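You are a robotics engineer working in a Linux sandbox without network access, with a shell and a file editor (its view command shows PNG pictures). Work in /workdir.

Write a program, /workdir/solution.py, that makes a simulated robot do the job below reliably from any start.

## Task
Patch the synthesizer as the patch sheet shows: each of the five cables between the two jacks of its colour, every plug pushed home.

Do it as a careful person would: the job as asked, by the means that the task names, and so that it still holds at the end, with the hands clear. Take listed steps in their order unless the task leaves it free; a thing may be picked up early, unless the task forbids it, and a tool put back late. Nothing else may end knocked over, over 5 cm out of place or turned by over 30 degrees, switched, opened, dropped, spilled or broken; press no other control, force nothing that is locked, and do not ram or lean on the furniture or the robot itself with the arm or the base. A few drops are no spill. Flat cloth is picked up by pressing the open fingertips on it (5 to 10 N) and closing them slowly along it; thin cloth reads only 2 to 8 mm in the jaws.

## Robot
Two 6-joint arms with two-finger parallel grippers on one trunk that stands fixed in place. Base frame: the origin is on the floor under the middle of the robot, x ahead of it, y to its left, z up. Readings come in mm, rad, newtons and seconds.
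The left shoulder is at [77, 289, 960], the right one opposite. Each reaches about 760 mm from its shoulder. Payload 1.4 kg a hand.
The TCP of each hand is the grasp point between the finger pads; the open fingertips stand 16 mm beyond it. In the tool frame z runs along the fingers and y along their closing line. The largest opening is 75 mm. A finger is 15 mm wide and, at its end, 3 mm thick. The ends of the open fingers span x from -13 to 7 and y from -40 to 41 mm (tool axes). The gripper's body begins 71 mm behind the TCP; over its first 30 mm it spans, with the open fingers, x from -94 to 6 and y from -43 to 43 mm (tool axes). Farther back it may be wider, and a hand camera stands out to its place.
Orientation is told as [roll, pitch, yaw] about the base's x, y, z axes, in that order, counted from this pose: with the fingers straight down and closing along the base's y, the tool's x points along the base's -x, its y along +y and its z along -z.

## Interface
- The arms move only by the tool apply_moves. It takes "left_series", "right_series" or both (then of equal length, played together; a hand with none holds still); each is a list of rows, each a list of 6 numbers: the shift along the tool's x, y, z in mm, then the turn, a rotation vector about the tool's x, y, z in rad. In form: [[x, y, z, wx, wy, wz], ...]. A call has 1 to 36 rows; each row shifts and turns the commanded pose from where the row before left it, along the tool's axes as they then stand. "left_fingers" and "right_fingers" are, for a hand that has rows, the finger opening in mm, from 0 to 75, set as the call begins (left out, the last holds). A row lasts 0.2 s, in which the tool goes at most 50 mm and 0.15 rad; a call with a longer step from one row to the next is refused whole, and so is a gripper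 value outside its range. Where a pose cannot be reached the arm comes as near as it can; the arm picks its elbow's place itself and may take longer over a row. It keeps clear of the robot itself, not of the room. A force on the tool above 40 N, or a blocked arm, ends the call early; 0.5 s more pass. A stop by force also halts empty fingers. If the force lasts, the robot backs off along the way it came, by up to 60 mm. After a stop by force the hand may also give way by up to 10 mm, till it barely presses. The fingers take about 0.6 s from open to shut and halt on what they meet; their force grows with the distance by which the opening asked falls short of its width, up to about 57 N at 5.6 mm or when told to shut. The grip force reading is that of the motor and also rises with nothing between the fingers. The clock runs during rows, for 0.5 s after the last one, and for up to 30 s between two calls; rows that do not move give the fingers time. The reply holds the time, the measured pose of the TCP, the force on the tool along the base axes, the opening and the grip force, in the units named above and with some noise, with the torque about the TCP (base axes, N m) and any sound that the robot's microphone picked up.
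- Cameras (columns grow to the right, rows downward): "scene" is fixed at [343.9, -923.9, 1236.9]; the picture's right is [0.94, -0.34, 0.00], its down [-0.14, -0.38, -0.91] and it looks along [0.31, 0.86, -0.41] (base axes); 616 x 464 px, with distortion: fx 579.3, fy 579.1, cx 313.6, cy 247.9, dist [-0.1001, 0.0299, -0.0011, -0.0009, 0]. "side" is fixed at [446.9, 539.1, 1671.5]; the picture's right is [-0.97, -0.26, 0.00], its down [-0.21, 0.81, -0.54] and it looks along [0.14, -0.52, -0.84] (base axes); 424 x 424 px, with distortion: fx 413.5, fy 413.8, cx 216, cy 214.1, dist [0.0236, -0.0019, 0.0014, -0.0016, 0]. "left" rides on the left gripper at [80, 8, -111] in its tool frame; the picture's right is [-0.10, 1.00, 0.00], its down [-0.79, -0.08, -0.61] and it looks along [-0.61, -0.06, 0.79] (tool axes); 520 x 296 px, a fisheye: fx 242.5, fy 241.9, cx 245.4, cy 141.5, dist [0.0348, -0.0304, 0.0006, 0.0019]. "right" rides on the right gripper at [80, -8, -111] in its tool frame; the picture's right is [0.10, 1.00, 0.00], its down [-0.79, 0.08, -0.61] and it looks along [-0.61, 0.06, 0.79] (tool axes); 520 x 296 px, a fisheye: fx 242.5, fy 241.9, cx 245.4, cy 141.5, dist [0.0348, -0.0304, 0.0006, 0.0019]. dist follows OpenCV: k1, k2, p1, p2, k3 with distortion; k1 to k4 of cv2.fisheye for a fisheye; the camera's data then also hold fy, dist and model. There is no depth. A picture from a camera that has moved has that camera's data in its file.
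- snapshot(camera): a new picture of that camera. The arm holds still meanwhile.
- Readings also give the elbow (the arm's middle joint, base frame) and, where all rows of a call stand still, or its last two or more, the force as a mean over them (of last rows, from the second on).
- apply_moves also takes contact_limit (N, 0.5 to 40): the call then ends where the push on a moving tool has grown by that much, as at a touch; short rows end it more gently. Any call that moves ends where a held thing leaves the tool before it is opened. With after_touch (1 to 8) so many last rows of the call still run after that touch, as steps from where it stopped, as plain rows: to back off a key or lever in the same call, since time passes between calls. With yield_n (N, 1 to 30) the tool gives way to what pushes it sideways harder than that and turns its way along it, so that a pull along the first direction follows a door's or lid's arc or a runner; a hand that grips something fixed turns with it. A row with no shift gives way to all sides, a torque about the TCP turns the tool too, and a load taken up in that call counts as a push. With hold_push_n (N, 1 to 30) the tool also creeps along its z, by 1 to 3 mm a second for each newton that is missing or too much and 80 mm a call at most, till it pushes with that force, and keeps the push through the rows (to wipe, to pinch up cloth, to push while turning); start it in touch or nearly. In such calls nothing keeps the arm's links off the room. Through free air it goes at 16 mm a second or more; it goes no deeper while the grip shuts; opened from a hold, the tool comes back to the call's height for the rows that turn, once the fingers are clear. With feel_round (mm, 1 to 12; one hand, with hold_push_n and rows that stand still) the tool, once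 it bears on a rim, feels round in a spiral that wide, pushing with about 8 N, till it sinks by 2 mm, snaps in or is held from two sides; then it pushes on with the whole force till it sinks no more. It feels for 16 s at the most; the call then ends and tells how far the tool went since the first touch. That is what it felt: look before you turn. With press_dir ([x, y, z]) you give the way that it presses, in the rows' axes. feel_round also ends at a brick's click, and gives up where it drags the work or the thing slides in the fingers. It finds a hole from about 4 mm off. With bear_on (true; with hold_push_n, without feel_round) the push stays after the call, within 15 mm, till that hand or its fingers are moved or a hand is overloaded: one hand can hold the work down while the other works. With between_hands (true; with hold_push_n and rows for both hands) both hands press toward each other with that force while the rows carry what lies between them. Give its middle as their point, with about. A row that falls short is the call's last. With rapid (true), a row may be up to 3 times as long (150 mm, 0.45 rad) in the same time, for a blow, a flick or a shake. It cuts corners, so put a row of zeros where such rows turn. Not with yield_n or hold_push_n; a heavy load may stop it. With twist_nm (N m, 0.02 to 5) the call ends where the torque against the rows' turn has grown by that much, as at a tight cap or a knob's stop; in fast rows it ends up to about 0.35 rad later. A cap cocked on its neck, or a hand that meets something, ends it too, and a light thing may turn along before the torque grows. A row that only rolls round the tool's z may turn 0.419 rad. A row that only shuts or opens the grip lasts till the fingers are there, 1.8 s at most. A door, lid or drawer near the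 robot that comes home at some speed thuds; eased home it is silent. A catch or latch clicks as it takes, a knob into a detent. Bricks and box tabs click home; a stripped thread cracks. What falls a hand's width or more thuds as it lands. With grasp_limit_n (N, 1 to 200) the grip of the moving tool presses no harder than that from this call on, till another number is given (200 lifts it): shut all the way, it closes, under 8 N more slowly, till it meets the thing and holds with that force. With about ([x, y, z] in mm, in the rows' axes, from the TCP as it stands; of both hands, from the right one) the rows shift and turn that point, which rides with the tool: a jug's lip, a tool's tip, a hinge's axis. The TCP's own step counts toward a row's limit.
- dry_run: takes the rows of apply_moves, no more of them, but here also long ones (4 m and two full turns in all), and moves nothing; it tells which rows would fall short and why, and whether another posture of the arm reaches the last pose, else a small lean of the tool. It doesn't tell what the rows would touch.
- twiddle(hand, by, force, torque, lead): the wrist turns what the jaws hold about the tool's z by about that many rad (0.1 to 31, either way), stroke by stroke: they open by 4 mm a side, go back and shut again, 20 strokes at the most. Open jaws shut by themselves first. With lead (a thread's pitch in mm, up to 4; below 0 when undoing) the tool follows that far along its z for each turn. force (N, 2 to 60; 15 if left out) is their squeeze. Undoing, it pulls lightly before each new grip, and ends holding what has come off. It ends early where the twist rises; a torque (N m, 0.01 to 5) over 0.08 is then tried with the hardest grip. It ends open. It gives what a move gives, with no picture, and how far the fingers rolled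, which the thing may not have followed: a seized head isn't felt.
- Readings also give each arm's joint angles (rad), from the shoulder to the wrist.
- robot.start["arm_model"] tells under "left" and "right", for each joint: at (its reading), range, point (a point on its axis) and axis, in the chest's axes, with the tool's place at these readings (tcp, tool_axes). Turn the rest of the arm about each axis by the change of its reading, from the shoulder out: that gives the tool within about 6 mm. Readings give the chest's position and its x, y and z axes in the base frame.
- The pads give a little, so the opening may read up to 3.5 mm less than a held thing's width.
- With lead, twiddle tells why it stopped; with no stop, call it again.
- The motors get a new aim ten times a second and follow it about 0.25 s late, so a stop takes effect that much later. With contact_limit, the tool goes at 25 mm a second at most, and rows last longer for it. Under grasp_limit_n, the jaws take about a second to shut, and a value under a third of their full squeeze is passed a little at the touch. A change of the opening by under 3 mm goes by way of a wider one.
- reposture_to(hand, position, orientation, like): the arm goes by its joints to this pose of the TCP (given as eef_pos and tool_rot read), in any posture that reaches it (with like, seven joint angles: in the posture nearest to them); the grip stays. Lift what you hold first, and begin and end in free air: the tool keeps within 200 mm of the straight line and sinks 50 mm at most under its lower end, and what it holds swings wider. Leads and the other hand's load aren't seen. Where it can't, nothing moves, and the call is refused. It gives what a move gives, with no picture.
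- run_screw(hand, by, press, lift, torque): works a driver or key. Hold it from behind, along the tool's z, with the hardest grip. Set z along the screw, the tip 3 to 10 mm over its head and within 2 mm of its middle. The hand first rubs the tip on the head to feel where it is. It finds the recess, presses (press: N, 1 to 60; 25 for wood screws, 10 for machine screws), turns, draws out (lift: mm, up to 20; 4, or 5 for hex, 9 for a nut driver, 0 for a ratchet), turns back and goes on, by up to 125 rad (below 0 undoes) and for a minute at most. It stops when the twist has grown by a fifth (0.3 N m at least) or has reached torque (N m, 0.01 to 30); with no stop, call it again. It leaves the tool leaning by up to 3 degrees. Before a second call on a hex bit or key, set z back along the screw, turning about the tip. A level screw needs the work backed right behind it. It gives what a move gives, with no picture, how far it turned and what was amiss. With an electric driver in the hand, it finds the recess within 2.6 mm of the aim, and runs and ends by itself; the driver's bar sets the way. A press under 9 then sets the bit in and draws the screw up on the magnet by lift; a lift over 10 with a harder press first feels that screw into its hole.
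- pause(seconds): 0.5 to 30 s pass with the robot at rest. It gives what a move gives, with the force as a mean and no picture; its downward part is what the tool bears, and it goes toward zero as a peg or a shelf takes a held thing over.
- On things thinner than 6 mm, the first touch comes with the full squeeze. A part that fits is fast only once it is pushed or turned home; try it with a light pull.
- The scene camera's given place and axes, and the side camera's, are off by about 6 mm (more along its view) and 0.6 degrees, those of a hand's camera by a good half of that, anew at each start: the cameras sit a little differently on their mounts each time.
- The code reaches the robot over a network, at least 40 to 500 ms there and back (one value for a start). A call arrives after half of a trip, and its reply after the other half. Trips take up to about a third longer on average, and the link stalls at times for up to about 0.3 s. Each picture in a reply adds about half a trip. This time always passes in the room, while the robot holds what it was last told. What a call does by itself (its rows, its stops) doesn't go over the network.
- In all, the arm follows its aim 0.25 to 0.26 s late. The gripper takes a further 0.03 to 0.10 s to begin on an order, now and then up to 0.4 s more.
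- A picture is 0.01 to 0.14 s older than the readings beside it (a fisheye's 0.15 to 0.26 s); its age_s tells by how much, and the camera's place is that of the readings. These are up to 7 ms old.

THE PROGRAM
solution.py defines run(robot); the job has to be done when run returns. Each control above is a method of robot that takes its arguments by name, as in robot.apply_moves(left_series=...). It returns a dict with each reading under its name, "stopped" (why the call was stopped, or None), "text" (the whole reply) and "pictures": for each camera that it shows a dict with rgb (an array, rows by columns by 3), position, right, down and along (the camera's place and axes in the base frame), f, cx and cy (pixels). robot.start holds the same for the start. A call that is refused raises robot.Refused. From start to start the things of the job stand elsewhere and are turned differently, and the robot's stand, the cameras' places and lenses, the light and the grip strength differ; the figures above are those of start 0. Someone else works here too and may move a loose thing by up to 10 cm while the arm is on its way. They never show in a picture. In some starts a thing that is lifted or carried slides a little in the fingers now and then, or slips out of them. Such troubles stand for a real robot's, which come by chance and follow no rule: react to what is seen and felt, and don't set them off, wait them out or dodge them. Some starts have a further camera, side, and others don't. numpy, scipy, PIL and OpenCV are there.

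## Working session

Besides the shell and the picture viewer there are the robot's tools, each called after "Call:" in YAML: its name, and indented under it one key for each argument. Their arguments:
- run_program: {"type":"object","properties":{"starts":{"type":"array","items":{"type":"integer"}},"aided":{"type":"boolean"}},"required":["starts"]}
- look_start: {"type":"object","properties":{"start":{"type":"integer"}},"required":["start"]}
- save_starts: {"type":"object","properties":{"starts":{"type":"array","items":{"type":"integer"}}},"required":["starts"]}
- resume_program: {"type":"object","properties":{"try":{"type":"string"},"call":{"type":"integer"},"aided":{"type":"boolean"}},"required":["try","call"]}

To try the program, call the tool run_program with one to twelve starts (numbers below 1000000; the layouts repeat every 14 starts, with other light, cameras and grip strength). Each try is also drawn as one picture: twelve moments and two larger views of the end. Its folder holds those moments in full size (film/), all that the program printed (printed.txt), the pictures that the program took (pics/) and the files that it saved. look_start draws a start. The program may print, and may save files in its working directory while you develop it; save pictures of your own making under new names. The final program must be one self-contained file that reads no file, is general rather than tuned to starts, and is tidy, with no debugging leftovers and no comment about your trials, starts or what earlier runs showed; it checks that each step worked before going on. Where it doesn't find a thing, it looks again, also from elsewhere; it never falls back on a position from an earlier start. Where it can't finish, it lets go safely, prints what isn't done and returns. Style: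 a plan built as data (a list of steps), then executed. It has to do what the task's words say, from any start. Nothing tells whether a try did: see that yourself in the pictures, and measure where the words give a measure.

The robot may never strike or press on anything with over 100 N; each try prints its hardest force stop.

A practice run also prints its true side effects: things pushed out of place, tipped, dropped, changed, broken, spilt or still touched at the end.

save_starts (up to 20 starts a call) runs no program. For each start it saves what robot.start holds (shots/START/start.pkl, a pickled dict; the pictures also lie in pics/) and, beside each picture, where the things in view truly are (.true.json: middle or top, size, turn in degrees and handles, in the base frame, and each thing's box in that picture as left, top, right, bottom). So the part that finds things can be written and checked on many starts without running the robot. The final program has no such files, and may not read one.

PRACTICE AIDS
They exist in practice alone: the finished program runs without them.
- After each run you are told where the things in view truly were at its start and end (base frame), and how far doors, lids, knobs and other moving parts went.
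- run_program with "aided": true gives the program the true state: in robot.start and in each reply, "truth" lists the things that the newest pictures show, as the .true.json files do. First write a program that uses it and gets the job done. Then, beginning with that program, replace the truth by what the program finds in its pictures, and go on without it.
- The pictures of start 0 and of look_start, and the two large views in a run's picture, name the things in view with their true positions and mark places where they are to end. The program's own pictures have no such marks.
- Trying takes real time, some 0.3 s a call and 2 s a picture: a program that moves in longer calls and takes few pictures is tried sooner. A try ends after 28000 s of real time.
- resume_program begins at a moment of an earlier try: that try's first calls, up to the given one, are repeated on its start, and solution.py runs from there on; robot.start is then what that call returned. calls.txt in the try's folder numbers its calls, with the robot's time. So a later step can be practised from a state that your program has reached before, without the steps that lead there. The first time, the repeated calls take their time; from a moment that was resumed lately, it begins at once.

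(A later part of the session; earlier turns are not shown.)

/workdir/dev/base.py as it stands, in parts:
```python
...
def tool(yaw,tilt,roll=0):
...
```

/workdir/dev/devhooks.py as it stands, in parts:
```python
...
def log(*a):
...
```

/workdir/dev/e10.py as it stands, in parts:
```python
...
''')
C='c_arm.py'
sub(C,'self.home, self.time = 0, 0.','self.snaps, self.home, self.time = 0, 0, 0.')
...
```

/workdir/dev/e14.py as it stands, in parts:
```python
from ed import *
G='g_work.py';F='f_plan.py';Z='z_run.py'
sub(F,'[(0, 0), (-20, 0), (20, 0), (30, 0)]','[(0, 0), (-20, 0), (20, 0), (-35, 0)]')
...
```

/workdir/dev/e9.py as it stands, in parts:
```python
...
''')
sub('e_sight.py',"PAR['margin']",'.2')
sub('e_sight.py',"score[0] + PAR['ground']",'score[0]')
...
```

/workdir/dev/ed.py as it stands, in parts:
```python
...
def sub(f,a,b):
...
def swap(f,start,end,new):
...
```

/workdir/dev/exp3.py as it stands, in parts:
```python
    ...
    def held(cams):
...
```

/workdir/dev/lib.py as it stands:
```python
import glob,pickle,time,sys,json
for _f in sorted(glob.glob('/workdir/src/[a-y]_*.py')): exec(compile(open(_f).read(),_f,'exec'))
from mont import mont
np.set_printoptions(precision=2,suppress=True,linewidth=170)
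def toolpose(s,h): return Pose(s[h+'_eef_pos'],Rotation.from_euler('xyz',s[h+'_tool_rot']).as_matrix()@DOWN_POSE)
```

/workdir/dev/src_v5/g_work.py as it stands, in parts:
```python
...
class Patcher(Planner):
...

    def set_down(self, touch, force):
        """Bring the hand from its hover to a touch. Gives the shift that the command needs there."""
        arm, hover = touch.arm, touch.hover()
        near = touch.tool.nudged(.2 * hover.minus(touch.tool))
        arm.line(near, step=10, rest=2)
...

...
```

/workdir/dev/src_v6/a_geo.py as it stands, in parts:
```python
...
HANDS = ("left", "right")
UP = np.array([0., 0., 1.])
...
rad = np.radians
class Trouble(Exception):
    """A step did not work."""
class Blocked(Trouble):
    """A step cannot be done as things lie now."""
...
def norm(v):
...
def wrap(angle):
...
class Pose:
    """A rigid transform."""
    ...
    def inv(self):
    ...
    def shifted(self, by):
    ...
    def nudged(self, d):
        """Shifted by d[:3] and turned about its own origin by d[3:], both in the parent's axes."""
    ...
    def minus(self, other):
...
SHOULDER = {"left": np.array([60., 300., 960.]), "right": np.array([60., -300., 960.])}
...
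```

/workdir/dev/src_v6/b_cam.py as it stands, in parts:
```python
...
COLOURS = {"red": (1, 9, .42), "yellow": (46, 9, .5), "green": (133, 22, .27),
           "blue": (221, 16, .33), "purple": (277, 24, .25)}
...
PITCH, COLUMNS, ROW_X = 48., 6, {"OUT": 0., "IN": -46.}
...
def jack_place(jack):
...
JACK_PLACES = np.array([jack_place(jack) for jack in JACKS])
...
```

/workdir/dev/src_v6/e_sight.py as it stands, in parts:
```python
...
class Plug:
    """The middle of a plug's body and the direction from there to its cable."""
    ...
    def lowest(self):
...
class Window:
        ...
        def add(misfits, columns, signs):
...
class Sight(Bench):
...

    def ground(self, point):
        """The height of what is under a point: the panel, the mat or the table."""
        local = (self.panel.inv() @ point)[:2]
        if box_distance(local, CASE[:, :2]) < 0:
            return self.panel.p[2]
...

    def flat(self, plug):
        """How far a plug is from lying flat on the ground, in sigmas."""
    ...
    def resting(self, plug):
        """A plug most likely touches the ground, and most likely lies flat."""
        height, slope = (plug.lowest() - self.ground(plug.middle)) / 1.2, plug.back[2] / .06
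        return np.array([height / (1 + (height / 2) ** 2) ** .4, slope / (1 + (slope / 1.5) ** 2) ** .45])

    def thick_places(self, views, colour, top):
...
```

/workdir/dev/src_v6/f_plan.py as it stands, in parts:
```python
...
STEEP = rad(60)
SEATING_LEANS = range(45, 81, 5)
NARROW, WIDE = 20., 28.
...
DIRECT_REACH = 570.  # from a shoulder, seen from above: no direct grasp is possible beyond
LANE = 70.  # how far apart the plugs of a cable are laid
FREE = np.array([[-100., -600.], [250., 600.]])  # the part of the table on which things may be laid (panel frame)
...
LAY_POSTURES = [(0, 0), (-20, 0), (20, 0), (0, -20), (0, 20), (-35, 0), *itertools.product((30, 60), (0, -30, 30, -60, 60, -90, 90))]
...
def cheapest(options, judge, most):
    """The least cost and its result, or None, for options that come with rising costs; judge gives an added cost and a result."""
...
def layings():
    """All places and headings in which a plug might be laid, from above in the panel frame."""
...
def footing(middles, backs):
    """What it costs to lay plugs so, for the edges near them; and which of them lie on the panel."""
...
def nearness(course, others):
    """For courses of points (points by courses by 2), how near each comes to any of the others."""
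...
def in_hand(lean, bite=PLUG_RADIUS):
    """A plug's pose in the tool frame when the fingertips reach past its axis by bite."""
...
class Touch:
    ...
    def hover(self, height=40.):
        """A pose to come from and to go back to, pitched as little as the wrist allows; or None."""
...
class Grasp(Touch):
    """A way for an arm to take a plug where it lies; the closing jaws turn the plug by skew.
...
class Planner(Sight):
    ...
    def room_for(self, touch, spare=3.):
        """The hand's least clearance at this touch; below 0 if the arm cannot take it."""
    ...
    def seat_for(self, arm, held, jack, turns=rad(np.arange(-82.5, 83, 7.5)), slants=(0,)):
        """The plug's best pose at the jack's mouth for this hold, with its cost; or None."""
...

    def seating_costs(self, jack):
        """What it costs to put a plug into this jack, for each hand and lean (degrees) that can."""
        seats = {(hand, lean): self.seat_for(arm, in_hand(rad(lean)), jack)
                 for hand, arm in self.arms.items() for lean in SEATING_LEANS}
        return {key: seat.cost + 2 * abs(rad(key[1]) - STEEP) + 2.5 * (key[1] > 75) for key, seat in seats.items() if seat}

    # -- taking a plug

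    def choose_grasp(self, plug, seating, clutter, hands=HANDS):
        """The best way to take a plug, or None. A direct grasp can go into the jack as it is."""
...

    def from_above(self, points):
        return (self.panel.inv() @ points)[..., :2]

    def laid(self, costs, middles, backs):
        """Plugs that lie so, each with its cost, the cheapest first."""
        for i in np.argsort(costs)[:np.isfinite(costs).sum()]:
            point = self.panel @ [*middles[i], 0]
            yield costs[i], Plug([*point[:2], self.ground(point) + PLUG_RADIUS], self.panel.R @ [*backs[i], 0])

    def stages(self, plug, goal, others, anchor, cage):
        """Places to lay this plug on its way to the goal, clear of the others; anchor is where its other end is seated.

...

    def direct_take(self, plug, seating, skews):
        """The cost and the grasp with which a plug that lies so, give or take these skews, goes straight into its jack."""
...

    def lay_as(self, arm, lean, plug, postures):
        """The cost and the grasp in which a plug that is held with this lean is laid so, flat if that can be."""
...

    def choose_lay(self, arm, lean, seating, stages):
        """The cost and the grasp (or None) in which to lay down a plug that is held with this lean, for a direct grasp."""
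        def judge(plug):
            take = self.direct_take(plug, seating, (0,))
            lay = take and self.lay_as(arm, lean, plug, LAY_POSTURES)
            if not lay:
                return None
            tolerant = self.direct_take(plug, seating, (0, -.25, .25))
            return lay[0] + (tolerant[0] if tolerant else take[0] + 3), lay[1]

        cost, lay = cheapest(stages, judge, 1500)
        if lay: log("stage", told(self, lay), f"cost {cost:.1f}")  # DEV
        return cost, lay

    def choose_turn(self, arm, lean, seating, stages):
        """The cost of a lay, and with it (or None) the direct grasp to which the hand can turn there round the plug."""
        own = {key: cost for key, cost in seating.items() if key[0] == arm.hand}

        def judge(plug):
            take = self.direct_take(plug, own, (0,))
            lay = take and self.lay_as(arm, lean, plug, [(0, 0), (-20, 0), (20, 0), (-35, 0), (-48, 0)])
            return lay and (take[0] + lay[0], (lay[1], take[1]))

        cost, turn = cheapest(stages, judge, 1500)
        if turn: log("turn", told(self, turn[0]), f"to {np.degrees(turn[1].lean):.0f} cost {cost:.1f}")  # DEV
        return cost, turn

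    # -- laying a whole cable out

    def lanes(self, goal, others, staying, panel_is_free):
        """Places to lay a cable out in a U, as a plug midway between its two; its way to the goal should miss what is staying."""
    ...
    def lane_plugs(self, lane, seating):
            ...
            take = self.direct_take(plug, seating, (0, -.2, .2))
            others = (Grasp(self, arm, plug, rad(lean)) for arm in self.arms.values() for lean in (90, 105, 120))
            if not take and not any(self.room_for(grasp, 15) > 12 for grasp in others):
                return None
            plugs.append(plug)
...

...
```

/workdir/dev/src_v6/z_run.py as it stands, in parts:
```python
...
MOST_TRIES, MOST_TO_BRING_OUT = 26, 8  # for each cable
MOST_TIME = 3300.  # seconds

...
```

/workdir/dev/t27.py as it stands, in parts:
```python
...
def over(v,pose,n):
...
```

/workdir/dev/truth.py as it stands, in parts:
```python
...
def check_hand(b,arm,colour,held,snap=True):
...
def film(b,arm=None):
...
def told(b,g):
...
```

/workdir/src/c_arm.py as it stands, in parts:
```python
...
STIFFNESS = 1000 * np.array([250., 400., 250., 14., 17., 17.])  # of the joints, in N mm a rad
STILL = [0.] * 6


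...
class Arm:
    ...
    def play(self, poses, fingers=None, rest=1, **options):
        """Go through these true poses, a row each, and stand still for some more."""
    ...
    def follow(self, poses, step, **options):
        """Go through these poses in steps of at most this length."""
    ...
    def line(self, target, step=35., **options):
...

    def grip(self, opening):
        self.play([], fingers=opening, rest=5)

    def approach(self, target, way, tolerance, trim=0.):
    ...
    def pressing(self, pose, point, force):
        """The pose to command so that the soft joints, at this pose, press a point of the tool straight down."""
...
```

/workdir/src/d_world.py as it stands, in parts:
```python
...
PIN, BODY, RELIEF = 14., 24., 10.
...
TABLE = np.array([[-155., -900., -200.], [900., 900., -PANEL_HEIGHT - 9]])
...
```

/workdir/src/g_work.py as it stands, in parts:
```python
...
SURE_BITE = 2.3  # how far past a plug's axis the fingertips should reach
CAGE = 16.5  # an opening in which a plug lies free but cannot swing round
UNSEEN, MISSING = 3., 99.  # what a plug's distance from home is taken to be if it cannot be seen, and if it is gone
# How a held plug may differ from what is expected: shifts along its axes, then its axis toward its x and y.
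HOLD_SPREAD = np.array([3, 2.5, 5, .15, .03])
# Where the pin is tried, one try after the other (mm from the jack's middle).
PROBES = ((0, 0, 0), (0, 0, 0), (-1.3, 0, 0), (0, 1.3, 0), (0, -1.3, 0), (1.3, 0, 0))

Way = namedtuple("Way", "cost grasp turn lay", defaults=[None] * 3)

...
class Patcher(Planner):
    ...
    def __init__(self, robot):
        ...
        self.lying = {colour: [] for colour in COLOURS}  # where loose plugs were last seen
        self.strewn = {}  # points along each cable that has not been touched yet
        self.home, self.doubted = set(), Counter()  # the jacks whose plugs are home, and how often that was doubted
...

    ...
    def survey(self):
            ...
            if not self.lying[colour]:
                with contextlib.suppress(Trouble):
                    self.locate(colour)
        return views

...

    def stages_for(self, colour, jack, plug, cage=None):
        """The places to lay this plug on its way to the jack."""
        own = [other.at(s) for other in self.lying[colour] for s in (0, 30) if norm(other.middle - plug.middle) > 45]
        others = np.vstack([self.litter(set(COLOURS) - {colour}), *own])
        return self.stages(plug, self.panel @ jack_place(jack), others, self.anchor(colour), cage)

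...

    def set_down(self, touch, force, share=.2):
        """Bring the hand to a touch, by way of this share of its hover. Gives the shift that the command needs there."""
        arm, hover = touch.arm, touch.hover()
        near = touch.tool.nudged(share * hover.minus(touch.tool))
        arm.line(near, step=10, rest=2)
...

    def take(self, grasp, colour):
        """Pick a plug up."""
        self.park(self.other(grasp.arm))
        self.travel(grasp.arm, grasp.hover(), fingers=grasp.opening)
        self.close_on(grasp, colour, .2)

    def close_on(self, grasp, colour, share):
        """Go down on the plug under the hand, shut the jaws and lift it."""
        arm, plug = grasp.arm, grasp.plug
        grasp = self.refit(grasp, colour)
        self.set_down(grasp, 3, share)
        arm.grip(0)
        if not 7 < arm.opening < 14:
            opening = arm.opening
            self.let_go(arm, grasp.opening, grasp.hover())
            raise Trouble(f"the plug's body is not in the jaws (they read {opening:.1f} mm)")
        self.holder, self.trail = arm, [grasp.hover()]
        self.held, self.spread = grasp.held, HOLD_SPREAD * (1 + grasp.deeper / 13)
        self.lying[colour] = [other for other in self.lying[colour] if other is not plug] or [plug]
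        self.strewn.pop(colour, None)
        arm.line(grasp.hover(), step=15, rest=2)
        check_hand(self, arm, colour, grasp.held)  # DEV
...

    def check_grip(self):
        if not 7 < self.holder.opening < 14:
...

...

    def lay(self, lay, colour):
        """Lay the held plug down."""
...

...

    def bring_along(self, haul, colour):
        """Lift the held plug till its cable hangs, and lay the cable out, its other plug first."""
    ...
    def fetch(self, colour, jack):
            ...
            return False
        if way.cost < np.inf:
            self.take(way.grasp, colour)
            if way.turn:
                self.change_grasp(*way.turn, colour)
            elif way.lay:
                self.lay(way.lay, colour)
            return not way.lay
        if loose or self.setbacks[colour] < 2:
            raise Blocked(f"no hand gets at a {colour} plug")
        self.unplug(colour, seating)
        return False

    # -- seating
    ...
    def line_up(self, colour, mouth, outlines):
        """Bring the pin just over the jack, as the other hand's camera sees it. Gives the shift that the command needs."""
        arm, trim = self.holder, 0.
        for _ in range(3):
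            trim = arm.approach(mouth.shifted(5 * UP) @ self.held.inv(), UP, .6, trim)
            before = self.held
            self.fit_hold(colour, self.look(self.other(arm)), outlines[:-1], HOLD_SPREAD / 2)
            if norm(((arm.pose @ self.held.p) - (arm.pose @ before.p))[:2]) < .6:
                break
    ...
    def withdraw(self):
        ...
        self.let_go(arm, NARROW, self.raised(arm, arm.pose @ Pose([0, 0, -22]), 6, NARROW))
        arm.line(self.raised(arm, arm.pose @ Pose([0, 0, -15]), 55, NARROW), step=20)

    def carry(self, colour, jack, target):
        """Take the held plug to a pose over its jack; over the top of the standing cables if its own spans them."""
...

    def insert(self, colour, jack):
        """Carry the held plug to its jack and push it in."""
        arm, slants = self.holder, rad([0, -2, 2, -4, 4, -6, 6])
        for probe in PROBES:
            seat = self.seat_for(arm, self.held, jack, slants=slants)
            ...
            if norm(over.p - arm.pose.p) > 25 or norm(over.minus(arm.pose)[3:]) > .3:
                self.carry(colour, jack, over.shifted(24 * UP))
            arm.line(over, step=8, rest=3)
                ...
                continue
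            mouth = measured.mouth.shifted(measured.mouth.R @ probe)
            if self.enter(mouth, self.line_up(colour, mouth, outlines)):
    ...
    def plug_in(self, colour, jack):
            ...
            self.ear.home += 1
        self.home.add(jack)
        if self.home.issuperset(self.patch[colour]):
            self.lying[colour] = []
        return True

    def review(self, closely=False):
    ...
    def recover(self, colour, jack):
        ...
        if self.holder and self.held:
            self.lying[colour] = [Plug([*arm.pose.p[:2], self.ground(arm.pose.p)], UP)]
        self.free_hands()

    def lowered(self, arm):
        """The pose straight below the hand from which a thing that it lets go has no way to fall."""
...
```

View /workdir/dev/m.png

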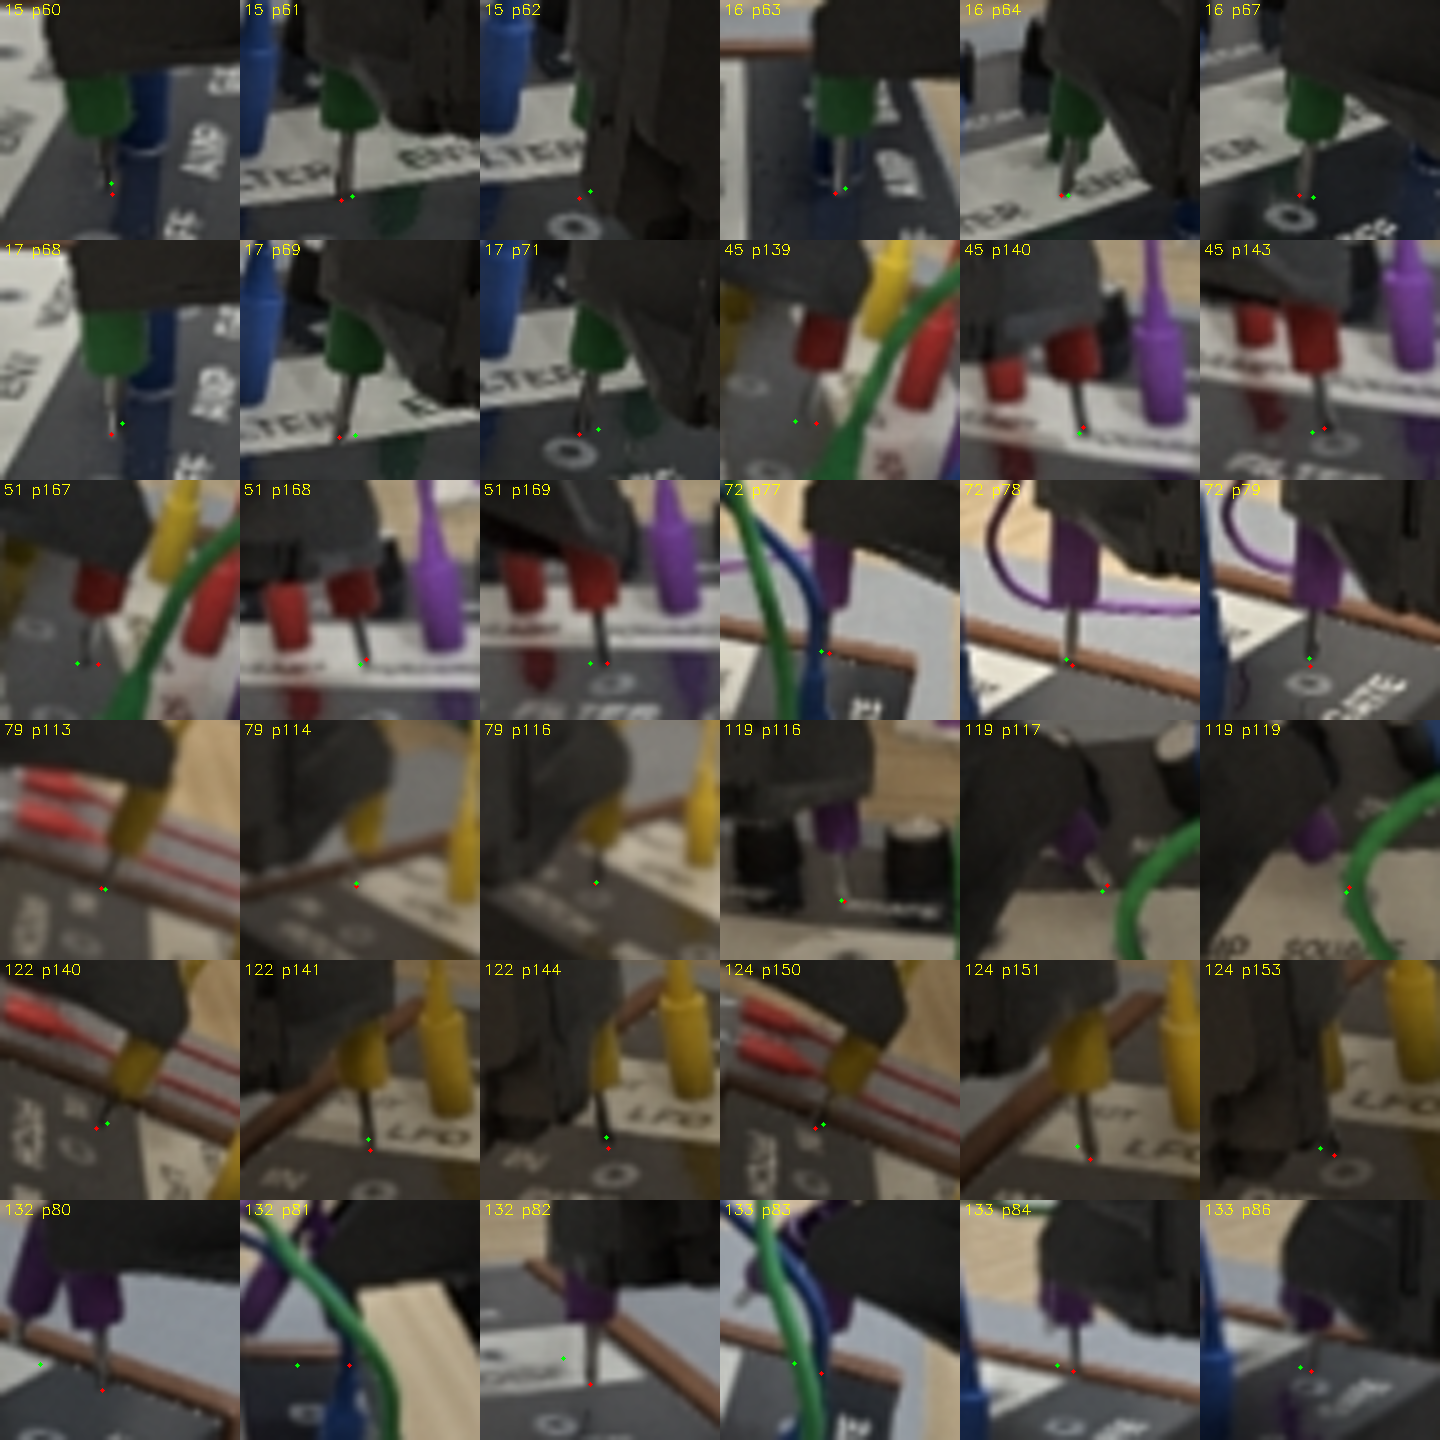

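```bash
cd /workdir; grep -l feel_round dev/*.py dev/src_v*/*.py; grep -n feel_round dev/exp*.py | head; cat dev/t62.py; cat dev/t64.py; cat dev/ck.py; cat dev/truth.py | head -120
```

```text
dev/exp3.py
dev/exp3.py:49:    arm.play([],rest=10,hold_push_n=_F[0],press_dir=down,feel_round=4);log(arm.reply['text'][-600:])
import glob,re,sys,collections,numpy as np
np.set_printoptions(precision=1,suppress=True,linewidth=150)
num=lambda s:[float(x) for x in re.findall(r'-?\d+\.?\d*(?:e[-+]?\d+)?',s)]
R=[]
for f in sorted(glob.glob('/workdir/runs/'+sys.argv[1]+'*/log.txt')):
    if any(s in f for s in ('start36','start54')): continue
    k=0;err=None;last=None;prev=None;hold=None
    for l in open(f):
        if l.startswith('====='):
            k=0;w=l.split();name=w[2][0]+w[-3][0]+w[-1] if 'into' in l else ''
        if 'INHAND' in l: err=num(l.split('ERR')[1]);tl=num(l.split('lean')[1])[0]
        if l.startswith('hold ['): hold=num(l.split('lean')[1])[:2]
        m=re.match(r'  (left|right) t=.*at=(\[.*?\]) err=(\[.*?\]) F=(\[.*?\])',l)
        if m: prev=last;last=(m.group(1),np.array(num(m.group(2))),np.array(num(m.group(3))))
        if l.startswith('enter tip'):
            v=num(l[9:]);ok=v[2]<-4.8 and v[5]<8
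            if k==0: R.append((last[0],ok,*err,*v,*(last[1]-prev[1]),*prev[2],tl-hold[0],name,f[-10:-8]))
            k+=1
for hand in ('left','right'):
  for ok in (True,False):
    A=np.array([r[2:-2] for r in R if r[0]==hand and r[1]==ok],float)
    print(hand,ok,len(A));print(' mean ERR',A[:,:3].mean(0),'tip',A[:,3:6].mean(0),'F',A[:,6:9].mean(0),'moved',A[:,9:12].mean(0),'preverr',A[:,12:15].mean(0),A[:,15].mean().round(1))
    print(' std  ERR',A[:,:3].std(0),'tip',A[:,3:6].std(0),'F',A[:,6:9].std(0),'moved',A[:,9:12].std(0),'preverr',A[:,12:15].std(0),A[:,15].std().round(1))
for r in R:
    if not r[1]: print(r[0],r[-2],r[-1],'ERR',np.array(r[2:5]),'tip',np.array(r[5:8]),'F',np.array(r[8:11]),'moved',np.array(r[11:14]),round(r[17],1))
import glob,re,numpy as np
num=lambda s:[float(x) for x in re.findall(r'-?\d+\.?\d*(?:e[-+]?\d+)?',s)]
for f in sorted(glob.glob('/workdir/runs/0[12][0579]*/log.txt')):
    if f.split('/')[-2]<'015':continue
    st=None;seen=False;turn=False
    for l in open(f):
        if l.startswith('stage') and 'heading' in l: st=l;step=name
        if l.startswith('hold ['): st=None
        if l.startswith('===='): name=l.split()[2:3]+l.split()[-3::2]
        if l.startswith('LYING') and st:
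            a=l.split('TRUE')[0]
            E=[num(x) for x in re.findall(r"'(.*?)'",a)]
            if not E: continue
            s=num(st)
            if len(s)<7 or name!=step: st=None;continue
            e=min(E,key=lambda e:np.hypot(e[0]-s[0],e[1]-s[1]))
            print(f.split('/')[-2][:3],f.split('/')[-2][9:],*step,len(E),st.split()[1][0],'at',s[:2],'h',s[3],'rise',s[4],'roll',s[5],'-> d',np.round(np.array(e[:2])-s[:2]),'h',e[3],'dh',(e[3]-s[3]+180)%360-180,'rise',e[4]);st=None
from show import *
import lib
os.makedirs('/tmp/mock',exist_ok=True);_cwd=os.getcwd();os.chdir('/tmp/mock')
exec(open('/workdir/dev/devhooks.py').read()+open('/workdir/dev/truth.py').read(),lib.__dict__)
os.chdir(_cwd)
lib.log=lambda *a:print('  ',*a)
np.set_printoptions(precision=1,suppress=True,linewidth=170)
class Dummy:
    Refused=RuntimeError
    def dry_run(s,**k): return dict(text='')
def ck(run,n):
    run=glob.glob('/workdir/runs/'+run)[0]
    b,order,tries=lib.restore(Dummy(),f'{run}/ck_{n}.pkl');return b,run
def plug_in_panel(b,p,head,rise):
    return Plug(b.panel@p,b.panel.R@(heading(rad(head))*np.cos(rad(rise))+UP*np.sin(rad(rise))))

def truths(name):
    return [t for t in _TRUTH.get('last') or [] if t['name']==name]
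def true_panel(b):
    t=truths('desk synthesizer')
    if t: _TRUTH['panel']=(np.array(t[0]['centre'])+[0,0,18.5],t[0]['yaw']+90)
    if 'panel' not in _TRUTH: return None
    return Pose(_TRUTH['panel'][0],rot([0,0,rad(_TRUTH['panel'][1])]))@Pose([-2,0,0])
def true_plugs_now(b,colour):
    P=true_panel(b)
    if P is None: return []
    F=b.panel@P.inv();out=[]
    for t in truths(colour+' patch plug'):
        a,k=rad(t['yaw']+90),rad(t['tilt']);back=F.R@(heading(a)*np.sin(k)+UP*np.cos(k))
        out.append((Plug(F@np.array(t['centre'],float)+2*back,back),t))
    return out
def show(b,p):
    return f"{b.panel.inv()@p.middle} head {np.degrees(azimuth(p.back@b.panel.R)):.0f} rise {np.degrees(np.arcsin(p.back[2])):.0f}"
def check_lying(b,colour,plugs):
    log('LYING',colour,[show(b,p)+f' ev {p.evidence:.1f}' for p in plugs],'TRUE',[show(b,p) for p,t in true_plugs_now(b,colour)])
def check_hand(b,arm,colour,held,snap=True):
    if not _TRUTH.get('last'): return
    if snap: b.picture(arm.hand)
    for p,t in true_plugs_now(b,colour):
        if norm(p.middle-arm.pose.p)<35:
            a=p.back@arm.pose.R;log('   INHAND tip',arm.pose.inv()@p.tip,'model',held.p,'lean',round(np.degrees(np.arctan2(-a[0],-a[2])),1),'ERR',p.tip-arm.pose@held.p)
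def check_seat(b,jack,colour):
    for p,t in true_plugs_now(b,colour):
        if norm(p.tip-b.panel@jack_place(jack))<20: log('   TRUE gap',t['centre'][2]-806,'tilt',t['tilt'])
def film(b,arm=None):
    if _TRUTH.get('last'):
        b.picture(b.fixed[0])
        if arm: b.picture(arm.hand)
class _P(pickle.Pickler):
    def persistent_id(s,o):
        if isinstance(o,Spy): return 'robot'
        if isinstance(o,type) and globals().get(o.__name__) is o and o.__name__ in ('Patcher','Arm','Pose','View','Face','Plug','Step','Grasp','Touch','Ear'): return o.__name__
class _U(pickle.Unpickler):
    def persistent_load(s,n): return s.robot if n=='robot' else globals()[n]
def checkpoint(b,tries):
    order=b.order
    n=b.robot.n;index=sum(tries.values());log('CHECKPOINT',n,index)
    _P(open(f'ck_{n}.pkl','wb')).dump((b,order,tries,dict(_TRUTH)))
    if index>=_STOP[0] or _TRUTH.get('t',0)>_STOP[1]: log('CUT');raise Done()
class Done(BaseException): pass
_STOP=[999,1750]
def restore(robot,path):
    u=_U(open(path,'rb'));u.robot=robot;b,order,tries,t=u.load();_TRUTH.update(t)
    robot.n=int(path.split('_')[-1][:-4])
    return b,order,tries
def told(b,g):
    return f"{g.arm.hand} at {b.panel.inv()@g.plug.middle} heading {np.degrees(azimuth(g.plug.back@b.panel.R)):.0f} rise {np.degrees(np.arcsin(g.plug.back[2])):.0f} roll {np.degrees(g.roll):.0f} lean {np.degrees(g.lean):.0f} room {b.room_for(g):.0f}"
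```

```bash
cd /workdir/dev; cat > _e.py <<'EOF'
from ed import *
# arm
sub('c_arm.py','''    def grip(self, opening):
        self.play([], fingers=opening, rest=5)
''','''    def grip(self, opening, limit=FULL_GRIP):
        self.play([], fingers=opening, rest=5 + 2 * (limit < FULL_GRIP), grasp_limit_n=limit)

    def squeeze(self, limit):
        """Change the force with which the jaws hold what they have."""
        self.play([], rest=4, grasp_limit_n=limit)
''')
sub('c_arm.py','STILL = [0.] * 6\n','STILL, FULL_GRIP = [0.] * 6, 200\n')
# sight
sub('e_sight.py','''        """A plug most likely touches the ground, and most likely lies flat."""
        height, slope = (plug.lowest() - self.ground(plug.middle)) / 1.2, plug.back[2] / .06
        return np.array([height / (1 + (height / 2) ** 2) ** .4, slope / (1 + (slope / 1.5) ** 2) ** .45])
''','''        """A plug most likely touches the ground, and most likely lies flat; it is not sunk into the table."""
        height, slope = (plug.lowest() - self.ground(plug.middle)) / 1.2, plug.back[2] / .06
        over_table = self.from_above(plug.middle)[0] > TABLE[0, 0] + 15
        sunk = over_table * min(plug.lowest() - self.panel.p[2] - TABLE[1, 2], 0) / .7
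        return np.array([height / (1 + (height / 2) ** 2) ** .4, slope / (1 + (slope / 1.5) ** 2) ** .45, sunk])
''')
sub('f_plan.py','''    def from_above(self, points):
        return (self.panel.inv() @ points)[..., :2]

''','')
sub('e_sight.py','''    def ground(self, point):
        """The height of what is under a point: the panel, the mat or the table."""
        local = (self.panel.inv() @ point)[:2]
''','''    def from_above(self, points):
        return (self.panel.inv() @ points)[..., :2]

    def ground(self, point):
        """The height of what is under a point: the panel, the mat or the table."""
        local = self.from_above(point)
''')
# plan
swap('f_plan.py','    def seating_costs(self, jack):','    # -- taking a plug','''    def seating_costs(self, jack):
        """What it costs to put a plug into this jack, for each hand and lean (degrees) that can; more with no lean to spare."""
        seats = {(hand, lean): self.seat_for(arm, in_hand(rad(lean)), jack)
                 for hand, arm in self.arms.items() for lean in (*SEATING_LEANS, 85)}
        return {(hand, lean): seat.cost + 2 * abs(rad(lean) - STEEP) + 2.5 * (lean > 75)
                + 1.2 * (not seats[hand, lean + 5]) + .8 * (not seats[hand, min(lean + 10, 85)])
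                for (hand, lean), seat in seats.items() if seat and lean in SEATING_LEANS}

''')
swap('f_plan.py','    def stages(self, plug, goal','    def direct_take(','''    def stages(self, plug, goal, others, anchor, keeper):
        """Places to set this plug down on its way to the goal, clear of the others; anchor is where its other end is seated.

        Each comes as the plug that is set down and the plug as it then lies: unless the arm keeper keeps hold of it,
        it swings toward its cable.
        """
        middles, backs = layings()
        start, goal, tail = self.from_above([plug.middle, goal, plug.at(190) if anchor is None else anchor])
        costs, on_panel = footing(middles, backs)
        shoulders = self.from_above([SHOULDER[hand] for hand in ([keeper.hand] if keeper else HANDS)])
        costs[cdist(middles, shoulders).min(1) > DIRECT_REACH + (0 if keeper else 60)] = np.inf
        on_nut = nearness(middles + np.array([-10, 0, 10])[:, None, None] * backs, JACK_PLACES[:, :2]) < 17
        costs += np.where(on_panel & on_nut, np.inf, on_panel * (1 if keeper else 4))
        costs += norm(middles - start) / 150 + norm(middles - goal) / 200
        bearing = np.arctan2(*backs.T[::-1])
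        strain = wrap(np.arctan2(*(tail - middles).T[::-1]) - bearing)
        costs += (.5 if keeper else 1.2) * abs(strain)
        span = norm(middles + 64 * backs - tail)
        if anchor is None:
            costs += np.maximum(span - 200, 0) / 50
        else:
            costs += np.where(span > 235, np.inf, abs(span - 175) / (120 if keeper else 40))
        for jack in self.seated:
            if norm(jack_place(jack)[:2] - tail) > 1:
                box = loop_box(jack)[:, :2]
                costs += (1 if box_crossed(box, start, goal) else 3) * box_crossed(box, start, middles)
        course = middles + np.array([-20, 20, 70])[:, None, None] * backs
        costs += np.maximum(65 - nearness(course, self.from_above(others)), 0) / 10
        bearing = bearing + (0 if keeper else SWING) * strain
        swung = self.laid(costs, middles, np.c_[np.cos(bearing), np.sin(bearing)])
        return ((cost, (put, lying)) for (cost, put), (_, lying) in zip(self.laid(costs, middles, backs), swung))

''')
sub('f_plan.py','''    def lay_as(self''','''    def within_grasp(self, plug, hands):
        """Whether one of these hands can easily take a plug that lies so, in a grasp that it can pivot from."""
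        grasps = (Grasp(self, self.arms[hand], plug, rad(lean)) for hand in hands for lean in (90, 105, 120))
        return any(self.room_for(grasp, 15) > 12 and self.off_loops(grasp.arm, grasp.tool, WIDE) > -5 for grasp in grasps)

    def lay_as(self''')
swap('f_plan.py','    def choose_lay(self','    # -- laying a whole cable out','''    def choose_lay(self, arm, lean, seating, stages):
        """The cost and the grasp (or None) in which to lay down a plug that is held with this lean, for a better grasp."""
        def judge(stage):
            put, lying = stage
            take = self.direct_take(lying, seating, (0,))
            handy = take or self.within_grasp(lying, {hand for hand, _ in seating})
            lay = handy and self.lay_as(arm, lean, put, LAY_POSTURES)
            if not lay:
                return None
            tolerant = take and self.direct_take(lying, seating, (0, -.25, .25))
            return lay[0] + (tolerant[0] if tolerant else take[0] + 2.5 if take else 6), lay[1]

        cost, lay = cheapest(stages, judge, 1500)
        if lay: log("stage", told(self, lay), f"cost {cost:.1f}")  # DEV
        return cost, lay

    def choose_turn(self, arm, lean, seating, stages):
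        """The cost of setting a plug down, and with it (or None) that grasp and the one to which the hand can pivot there."""
        own = {(hand, wanted - PIVOT_LAG * (rad(wanted) < lean)): cost for (hand, wanted), cost in seating.items() if hand == arm.hand}

        def judge(stage):
            take = self.direct_take(stage[0], own, (0,))
            lay = take and self.lay_as(arm, lean, stage[0], [(0, 0), (-20, 0), (20, 0), (-35, 0), (-48, 0)])
            return lay and (take[0] + lay[0], (lay[1], take[1]))

        cost, turn = cheapest(stages, judge, 1500)
        if turn: log("turn", told(self, turn[0]), f"to {np.degrees(turn[1].lean):.0f} cost {cost:.1f}")  # DEV
        return cost, turn

''')
sub('f_plan.py','''            others = (Grasp(self, arm, plug, rad(lean)) for arm in self.arms.values() for lean in (90, 105, 120))
            if not take and not any(self.room_for(grasp, 15) > 12 for grasp in others):
''','''            if not take and not self.within_grasp(plug, HANDS):
''')
sub('f_plan.py','''LANE = 70.''','''PIVOT_LAG = 10  # degrees by which a plug goes along with the hand that pivots on it, till its pin is on the ground
SWING = .7  # the share of the angle to its cable by which a plug swings when it is let go
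LANE = 70.''')
# work
sub('g_work.py','''CAGE = 16.5  # an opening in which a plug lies free but cannot swing round
''','''GENTLE_GRIP, PIVOT_GRIP = 10, 2  # newtons: for closing on the ground, and for letting a plug turn between the pads
''')
swap('g_work.py','# Where the pin is tried','Way = namedtuple','''# Where the pin is tried, one try after the other: mm from the jack's middle away from the hand, and toward the other arm.
PROBES = ((-.7, .5), (-.7, .5), (-1.8, .8), (-.2, 1.8), (.3, -.6), (-1.5, -.9))

''')
sub('g_work.py','def stages_for(self, colour, jack, plug, cage=None):','def stages_for(self, colour, jack, plug, keeper=None):')
sub('g_work.py','self.anchor(colour), cage)','self.anchor(colour), keeper)')
sub('g_work.py','def set_down(self, touch, force, share=.2):\n        """Bring the hand to a touch, by way of this share of its hover. Gives the shift that the command needs there."""',
 'def set_down(self, touch, force):\n        """Bring the hand from its hover to a touch. Gives the shift that the command needs there."""')
sub('g_work.py','touch.tool.nudged(share * hover.minus(touch.tool))','touch.tool.nudged(.2 * hover.minus(touch.tool))')
swap('g_work.py','    def take(self, grasp, colour):','    def check_grip(self):','''    def take(self, grasp, colour):
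        """Pick a plug up."""
        arm, plug = grasp.arm, grasp.plug
        self.park(self.other(arm))
        self.travel(arm, grasp.hover(), fingers=grasp.opening)
        grasp = self.refit(grasp, colour)
        self.set_down(grasp, 3)
        self.holder, self.trail = arm, [grasp.hover()]
        self.held, self.spread = grasp.held, HOLD_SPREAD * (1 + grasp.deeper / 13)
        arm.grip(0, GENTLE_GRIP)
        if not 7 < arm.opening < 14:
            opening = arm.opening
            self.let_go(arm, grasp.opening, grasp.hover())
            raise Trouble(f"the plug's body is not in the jaws (they read {opening:.1f} mm)")
        self.lying[colour] = [other for other in self.lying[colour] if other is not plug] or [plug]
        self.strewn.pop(colour, None)
        arm.line(grasp.hover(), step=15, rest=2, grasp_limit_n=FULL_GRIP)
        check_hand(self, arm, colour, grasp.held)  # DEV
        self.check_grip()

''')
swap('g_work.py','    def lay(self, lay, colour):','    def bring_along(','''    def carry(self, colour, place, target):
        """Take the held plug to a pose over a place; over the top of the standing cables if its own has to span the panel."""
        arm, anchor = self.holder, self.anchor(colour)
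        self.park(self.other(arm))
        if anchor is not None and self.ground(place) > self.mat and norm(anchor - place) > 2 * PITCH < norm(target.p - arm.pose.p):
            for pose in (arm.pose, target):
                way = (pose.p - anchor) * [1, 1, 0]
                high = Pose(anchor + way * min(1, 190 / norm(way)) + 215 * UP, pose.R)
                self.travel(arm, self.raised(arm, high, 0, 12), load=self.held.p)
                film(self)  # DEV
        self.travel(arm, target, load=self.held.p)
        self.check_grip()

    def lay(self, lay, colour):
        """Lay the held plug down."""
        self.carry(colour, lay.point, lay.hover())
        self.set_down(lay, 1)
        self.let_go(lay.arm, NARROW, lay.hover())
        self.lying[colour] = [lay.plug]
        film(self)  # DEV

    def pivot(self, lay, take, colour):
        """Set the held plug down and, holding it only lightly, swing the hand over it to another lean."""
        arm, leans = lay.arm, np.linspace(lay.lean + np.arcsin(lay.plug.back[2]), take.lean, 8)
        self.carry(colour, lay.point, lay.hover())
        trim = self.set_down(lay, 1)
        tools = [arm.pressing(Grasp(self, arm, take.plug, lean).tool.shifted(trim - 2 * UP), [0, 0, 16], 2.5) for lean in leans]
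        self.lying[colour].append(take.plug)
        try:
            arm.squeeze(PIVOT_GRIP)
            arm.follow(tools[:1], 4, rest=2)
            arm.follow(tools[1:], 8, rest=2)
        finally:
            arm.squeeze(FULL_GRIP)
        lean = np.clip(lay.lean, take.lean, take.lean + rad(PIVOT_LAG))
        self.held, self.spread, self.trail = in_hand(lean).shifted([0, 0, -2]), 1.3 * HOLD_SPREAD, [take.hover()]
        arm.line(take.hover(), step=15, rest=2)
        check_hand(self, arm, colour, self.held)  # DEV
        self.check_grip()

''')
sub('g_work.py','self.change_grasp(*way.turn, colour)','self.pivot(*way.turn, colour)')
swap('g_work.py','    def carry(self, colour, jack, target):','    def insert(','')
sub('g_work.py','self.carry(colour, jack, over.shifted(24 * UP))','self.carry(colour, seat.mouth.p, over.shifted(24 * UP))')
sub('g_work.py','for probe in PROBES:','for x, y in PROBES:')
sub('g_work.py','measured.mouth.R @ probe)','measured.mouth.R @ [x, y if arm.hand == "right" else -y, 0])')
sub('g_work.py','''        arm, trim = self.holder, 0.
''','''        arm, watcher, trim = self.holder, self.other(self.holder), 0.
''')
sub('g_work.py','''            before = self.held
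            self.fit_hold(colour, self.look(self.other(arm)), outlines[:-1], HOLD_SPREAD / 2)
''','''            before, spot = self.held, arm.pose @ self.held @ [0, 0, PIN + 2]
            if self.sees_past_holder(watcher, watcher.pose @ watcher.camera, spot):
                view = self.look(watcher)
            else:
                log("hidden")  # DEV
                view = self.watch(watcher, spot, [outline.view for outline in outlines[:-1]])
            self.fit_hold(colour, view, outlines[:-1], HOLD_SPREAD / 2)
''')
sub('g_work.py','''        arm.line(self.raised(arm, arm.pose @ Pose([0, 0, -15]), 55, NARROW), step=20)
''','''        with contextlib.suppress(Trouble):
            arm.line(self.raised(arm, arm.pose @ Pose([0, 0, -15]), 55, NARROW), step=20)
''')
sub('g_work.py','''        self.home.add(jack)
        if self.home.issuperset(self.patch[colour]):
            self.lying[colour] = []
        return True
''','''        self.note_home(jack)
        return True

    def note_home(self, jack):
        self.home.add(jack)
        if self.home.issuperset(self.patch[self.seated[jack]]):
            self.lying[self.seated[jack]] = []
''')
sub('g_work.py','''            self.lying[colour] = [Plug([*arm.pose.p[:2], self.ground(arm.pose.p)], UP)]
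''','''            self.lying[colour] = [Plug([*arm.pose.p[:2], self.ground(arm.pose.p)], UP)]
        if jack in self.seated and self.ear.home > len(self.home):
            self.note_home(jack)
''')
sub('z_run.py','MOST_TIME = 3300.','MOST_TIME = 5000.')
EOF
python _e.py; grep -n "def wrap" -A3 ../src/a_geo.py; cat t49.py | head -60; cat evalset.py | head -40
```

```text
57:def wrap(angle):
58-    return (angle + np.pi) % (2 * np.pi) - np.pi
59-
60-
from t47 import *
lib.log=L
NONE=np.zeros((0,3))
def nominal(b):
    ys=dict(yellow=(218,262),red=(313,357),green=(-218,-262),blue=(-313,-357))
    for c,v in ys.items(): b.lying[c]=[plug_in_panel(b,[-53,y,-45.5],0,0) for y in v]
    b.lying['purple']=[plug_in_panel(b,[x,-78,-45.5],90,0) for x in (165,209)]
    b.behind={'purple'};b.order=lib.cable_order(b)
def sim(b):
    b.clutter=lambda v,p:NONE
    b.locate=lambda c:[]
    def take(g,c):
        b.holder=g.arm;b.lying[c]=[p for p in b.lying[c] if p is not g.plug];b.strewn.pop(c,None);print('    TAKE',g.arm.hand,b.from_above(g.plug.middle),f'lean {np.degrees(g.lean):.0f} bite {g.bite:.1f}')
    def along(h,c): b.lying[c]=[Plug(h.lay.plug.middle*[1,1,0]+[0,0,h.other.middle[2]],h.other.back),h.other];b.holder=None
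    def lay(l,c): b.lying[c].append(Plug([*l.plug.middle[:2],b.ground(l.plug.middle)+6],l.plug.back*[1,1,0]));b.holder=None
    def trace(c,v):
        pts=b.strewn.get(c,NONE);ends=[p.middle for p in b.lying[c]]
        if not len(pts): return pts,pts,np.zeros(0)
        d=cdist(pts,ends).min(1);return pts,np.array([np.linalg.svd(pts[norm(pts-p)<20]-p)[2][0] for p in pts]),max(d.max(),150)-d
    def middle(p,l,c): b.lying[c]=l[0];b.strewn.pop(c,None)
    def insert(c,j):
        b.seated[j]=c;b.holder=None;b.ear.snaps+=1;b.ear.home+=1;J=b.panel@jack_place(j)
        for i,p in enumerate(b.lying[c]):
            w=(p.middle-J)*[1,1,0]
            if norm(w)>290:
                m=J+unit(w)*290;m[2]=b.ground(m)+6;b.lying[c][i]=Plug(m,unit(p.back*.5-unit(w)))
    b.take=take;b.bring_along=along;b.lay=lay;b.trace=trace;b.lay_by_the_middle=middle;b.insert=insert
    b.change_grasp=lambda l,t,c:None;b.drag=lambda p:None;b.recover=lambda c,j:None
    def unplug(c,s): raise Blocked('unplug')
    b.unplug=unplug
    for n in range(16):
        s=lib.make_plan(b)[0]
        if s.jack is None: break
        t=time.time();print('  ',s.text);lib.attempt(b,s)
        if time.time()-t>6: print('    time',round(time.time()-t))
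if __name__=='__main__':
  for st in sys.argv[1:]:
    b=load(f'017_start{st}');print('== layout',int(st)%14);nominal(b);sim(b)
from ck import *
from multiprocessing import Pool
lib.log=lambda *a:None
S=pickle.load(open('/workdir/dev/set17.pkl','rb'))
def views_of(c):
    vs=[]
    for n,(pose,doubt,grey) in zip(c['pics'],c['views']):
        v=load(c['run'],n);v.pose,v.doubt,v.grey=Pose(*pose),doubt,grey;vs.append(v)
    return vs
def bench_of(c):
    b=Patcher.__new__(Patcher);b.panel=Pose(*c['panel']);b.seated=c['seated'];return b
def one(i):
    c=S[i];b=bench_of(c);vs=views_of(c);t=time.time()
    plugs=b.loose_plugs(vs,c['colour']);t=time.time()-t
    T=[Plug(m,k) for m,k in c['truth'] if all(norm(m-b.panel@(jack_place(j)+[0,0,12]))>12 for j in b.seated)]
    res=[]
    for p in T:
        nv=sum(bool(b.in_sight(v,p.middle[None])[0]) and norm(v.pose.p-p.middle)<420 for v in vs)
        q=min(plugs,key=lambda q:norm(q.middle-p.middle),default=None)
        if q and norm(q.middle-p.middle)<16:
            plugs.remove(q);res.append(('hit',i,nv,q.evidence,(q.middle-p.middle)@b.panel.R,np.degrees(np.arccos(min(1,abs(q.back@p.back)))),np.degrees(np.arcsin(p.back[2])),np.degrees(np.arcsin(q.back[2])),q.back@p.back<0,b.panel.inv()@p.middle))
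        elif nv>1: res.append(('miss',i,nv,b.panel.inv()@p.middle,np.degrees(np.arcsin(p.back[2]))))
    res+=[('false',i,q.evidence,b.panel.inv()@q.middle) for q in plugs]
    return res,t
if __name__=='__main__':
    idx=range(0,len(S),int(sys.argv[1]))
    with Pool(2) as P: R=P.map(one,idx)
    print('time',np.mean([t for _,t in R]));R=[r for rs,_ in R for r in rs]
    pickle.dump(R,open('/tmp/res.pkl','wb'))
    H=[r for r in R if r[0]=='hit' and r[2]>1]
    name=lambda i:f"{i} {S[i]['run'][-2:]} {S[i]['colour']} {S[i]['pics']}"
    print('hits',len(H),'ev<1.1',sum(r[3]<1.1 for r in H),'pos err pct',np.percentile([norm(r[4]) for r in H],[50,80,95]),'ang',np.percentile([r[5] for r in H],[50,80,90,95]),'ev/nv',np.percentile([r[3]/r[2] for r in H],[5,20,50]))
    for r in H:
        if r[5]>14 or norm(r[4])>7 or r[3]<1.1: print('bad',name(r[1]),'nv',r[2],f'ev {r[3]:.1f}',r[4],f'ang {r[5]:.0f} rise true {r[6]:.0f} seen {r[7]:.0f}',np.round(r[9]))
    for r in R:
        if r[0]=='miss': print('miss',name(r[1]),r[2],np.round(r[3]),round(r[4]))
        if r[0]=='false' and r[2]>.9: print('false',name(r[1]),round(r[2],1),np.round(r[3]))
```

```bash
cd /workdir/dev; cat > _e.py <<'EOF'
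from ed import *
sub('g_work.py','''        self.lying[colour].append(take.plug)
''','')
sub('f_plan.py',"pivots on it, till its pin is on the ground","pivots on it")
sub('g_work.py','''        self.strewn = {}''','''        self.staged = {colour: [] for colour in COLOURS}  # where each cable's next plug has been laid so far
        self.strewn = {}''')
sub('g_work.py','''        others = np.vstack([self.litter(set(COLOURS) - {colour}), *own])
''','''        others = np.vstack([self.litter(set(COLOURS) - {colour}), *own, *([] if keeper else self.staged[colour])])
''')
sub('g_work.py','''        if way.cost < np.inf:
            self.take(way.grasp, colour)
            if way.turn:
                self.pivot(*way.turn, colour)
            elif way.lay:
                self.lay(way.lay, colour)
            return not way.lay
        if loose or self.setbacks[colour] < 2:
            raise Blocked(f"no hand gets at a {colour} plug")
        self.unplug(colour, seating)
        return False
''','''        if not loose and (way.cost == np.inf and self.setbacks[colour] > 1 or way.lay and len(self.staged[colour]) > 3):
            self.staged[colour] = []
            self.unplug(colour, seating)
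            return False
        if way.cost == np.inf:
            raise Blocked(f"no hand gets at a {colour} plug")
        self.take(way.grasp, colour)
        if way.turn:
            self.pivot(*way.turn, colour)
        elif way.lay:
            self.staged[colour].append(way.lay.plug.middle)
            self.lay(way.lay, colour)
        return not way.lay
''')
sub('g_work.py','''        self.home.add(jack)
        if self.home.issuperset(self.patch[self.seated[jack]]):
            self.lying[self.seated[jack]] = []
''','''        colour = self.seated[jack]
        self.home.add(jack)
        self.staged[colour] = []
        if self.home.issuperset(self.patch[colour]):
            self.lying[colour] = []
''')
EOF
python _e.py
sed -i 's/    robot.n=int(path.split/    b.__dict__.setdefault("staged",{c:[] for c in COLOURS})\n    robot.n=int(path.split/' truth.py
sed -i 's/b.change_grasp=/b.pivot=/' t49.py; cat t47.py | head -30; cat lib.py | head -20
```

```text
from t44 import *
import time
exec(open('/workdir/src/z_run.py').read(),lib.__dict__)
keep=('grasp','haul','turn','stage','pinch','lane','drag')
def L(*a):
    if str(a[0]).startswith(keep): print('     ',*a)
def load(run):
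    b,path=ck(run,first_ck(run))
    b.hints=[];b.ear.time=0;b.ear.snaps=0;b.doubted=Counter();b.checked=False
    b.behind={c for c in b.patch if any(map(b.hemmed_in,b.lying[c]))};b.order=lib.cable_order(b)
    return b
if __name__=='__main__':
  lib.log=L
  for st in sys.argv[1:]:
    b=load(f'017_start{st}');print('== layout',int(st)%14,b.order,b.behind,{c:len(v) for c,v in b.lying.items()})
    plan=lib.make_plan(b);s=plan[0];seating=b.seating_costs(s.jack);t=time.time()
    gs=[b.choose_grasp(p,seating) for p in b.lying['purple']]
    for g in sorted(filter(None,gs),key=lambda g:g.cost):
        h=b.choose_haul(g.arm,g.held,seating,b.lanes_for('purple'))
        if h: break
    print('   time',round(time.time()-t,1));t=time.time()
    pts=b.strewn['purple'];ends=[p.middle for p in b.lying['purple']]
    if not any(g and g.bite>2.3 for g in gs) and len(pts):
        d=cdist(pts,ends).min(1);tang=np.array([np.linalg.svd(pts[norm(pts-p)<20]-p)[2][0] for p in pts])
        pin=b.choose_pinch(pts,tang,max(d.max(),150)-d);lane=pin and b.choose_lane(pin,seating,b.lanes_for('purple'))
        if not pin: b.choose_drag(pts,max(d.max(),150)-d)
        print('   time',round(time.time()-t,1))
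import glob,pickle,time,sys,json
for _f in sorted(glob.glob('/workdir/src/[a-y]_*.py')): exec(compile(open(_f).read(),_f,'exec'))
from mont import mont
np.set_printoptions(precision=2,suppress=True,linewidth=170)
def toolpose(s,h): return Pose(s[h+'_eef_pos'],Rotation.from_euler('xyz',s[h+'_tool_rot']).as_matrix()@DOWN_POSE)
```

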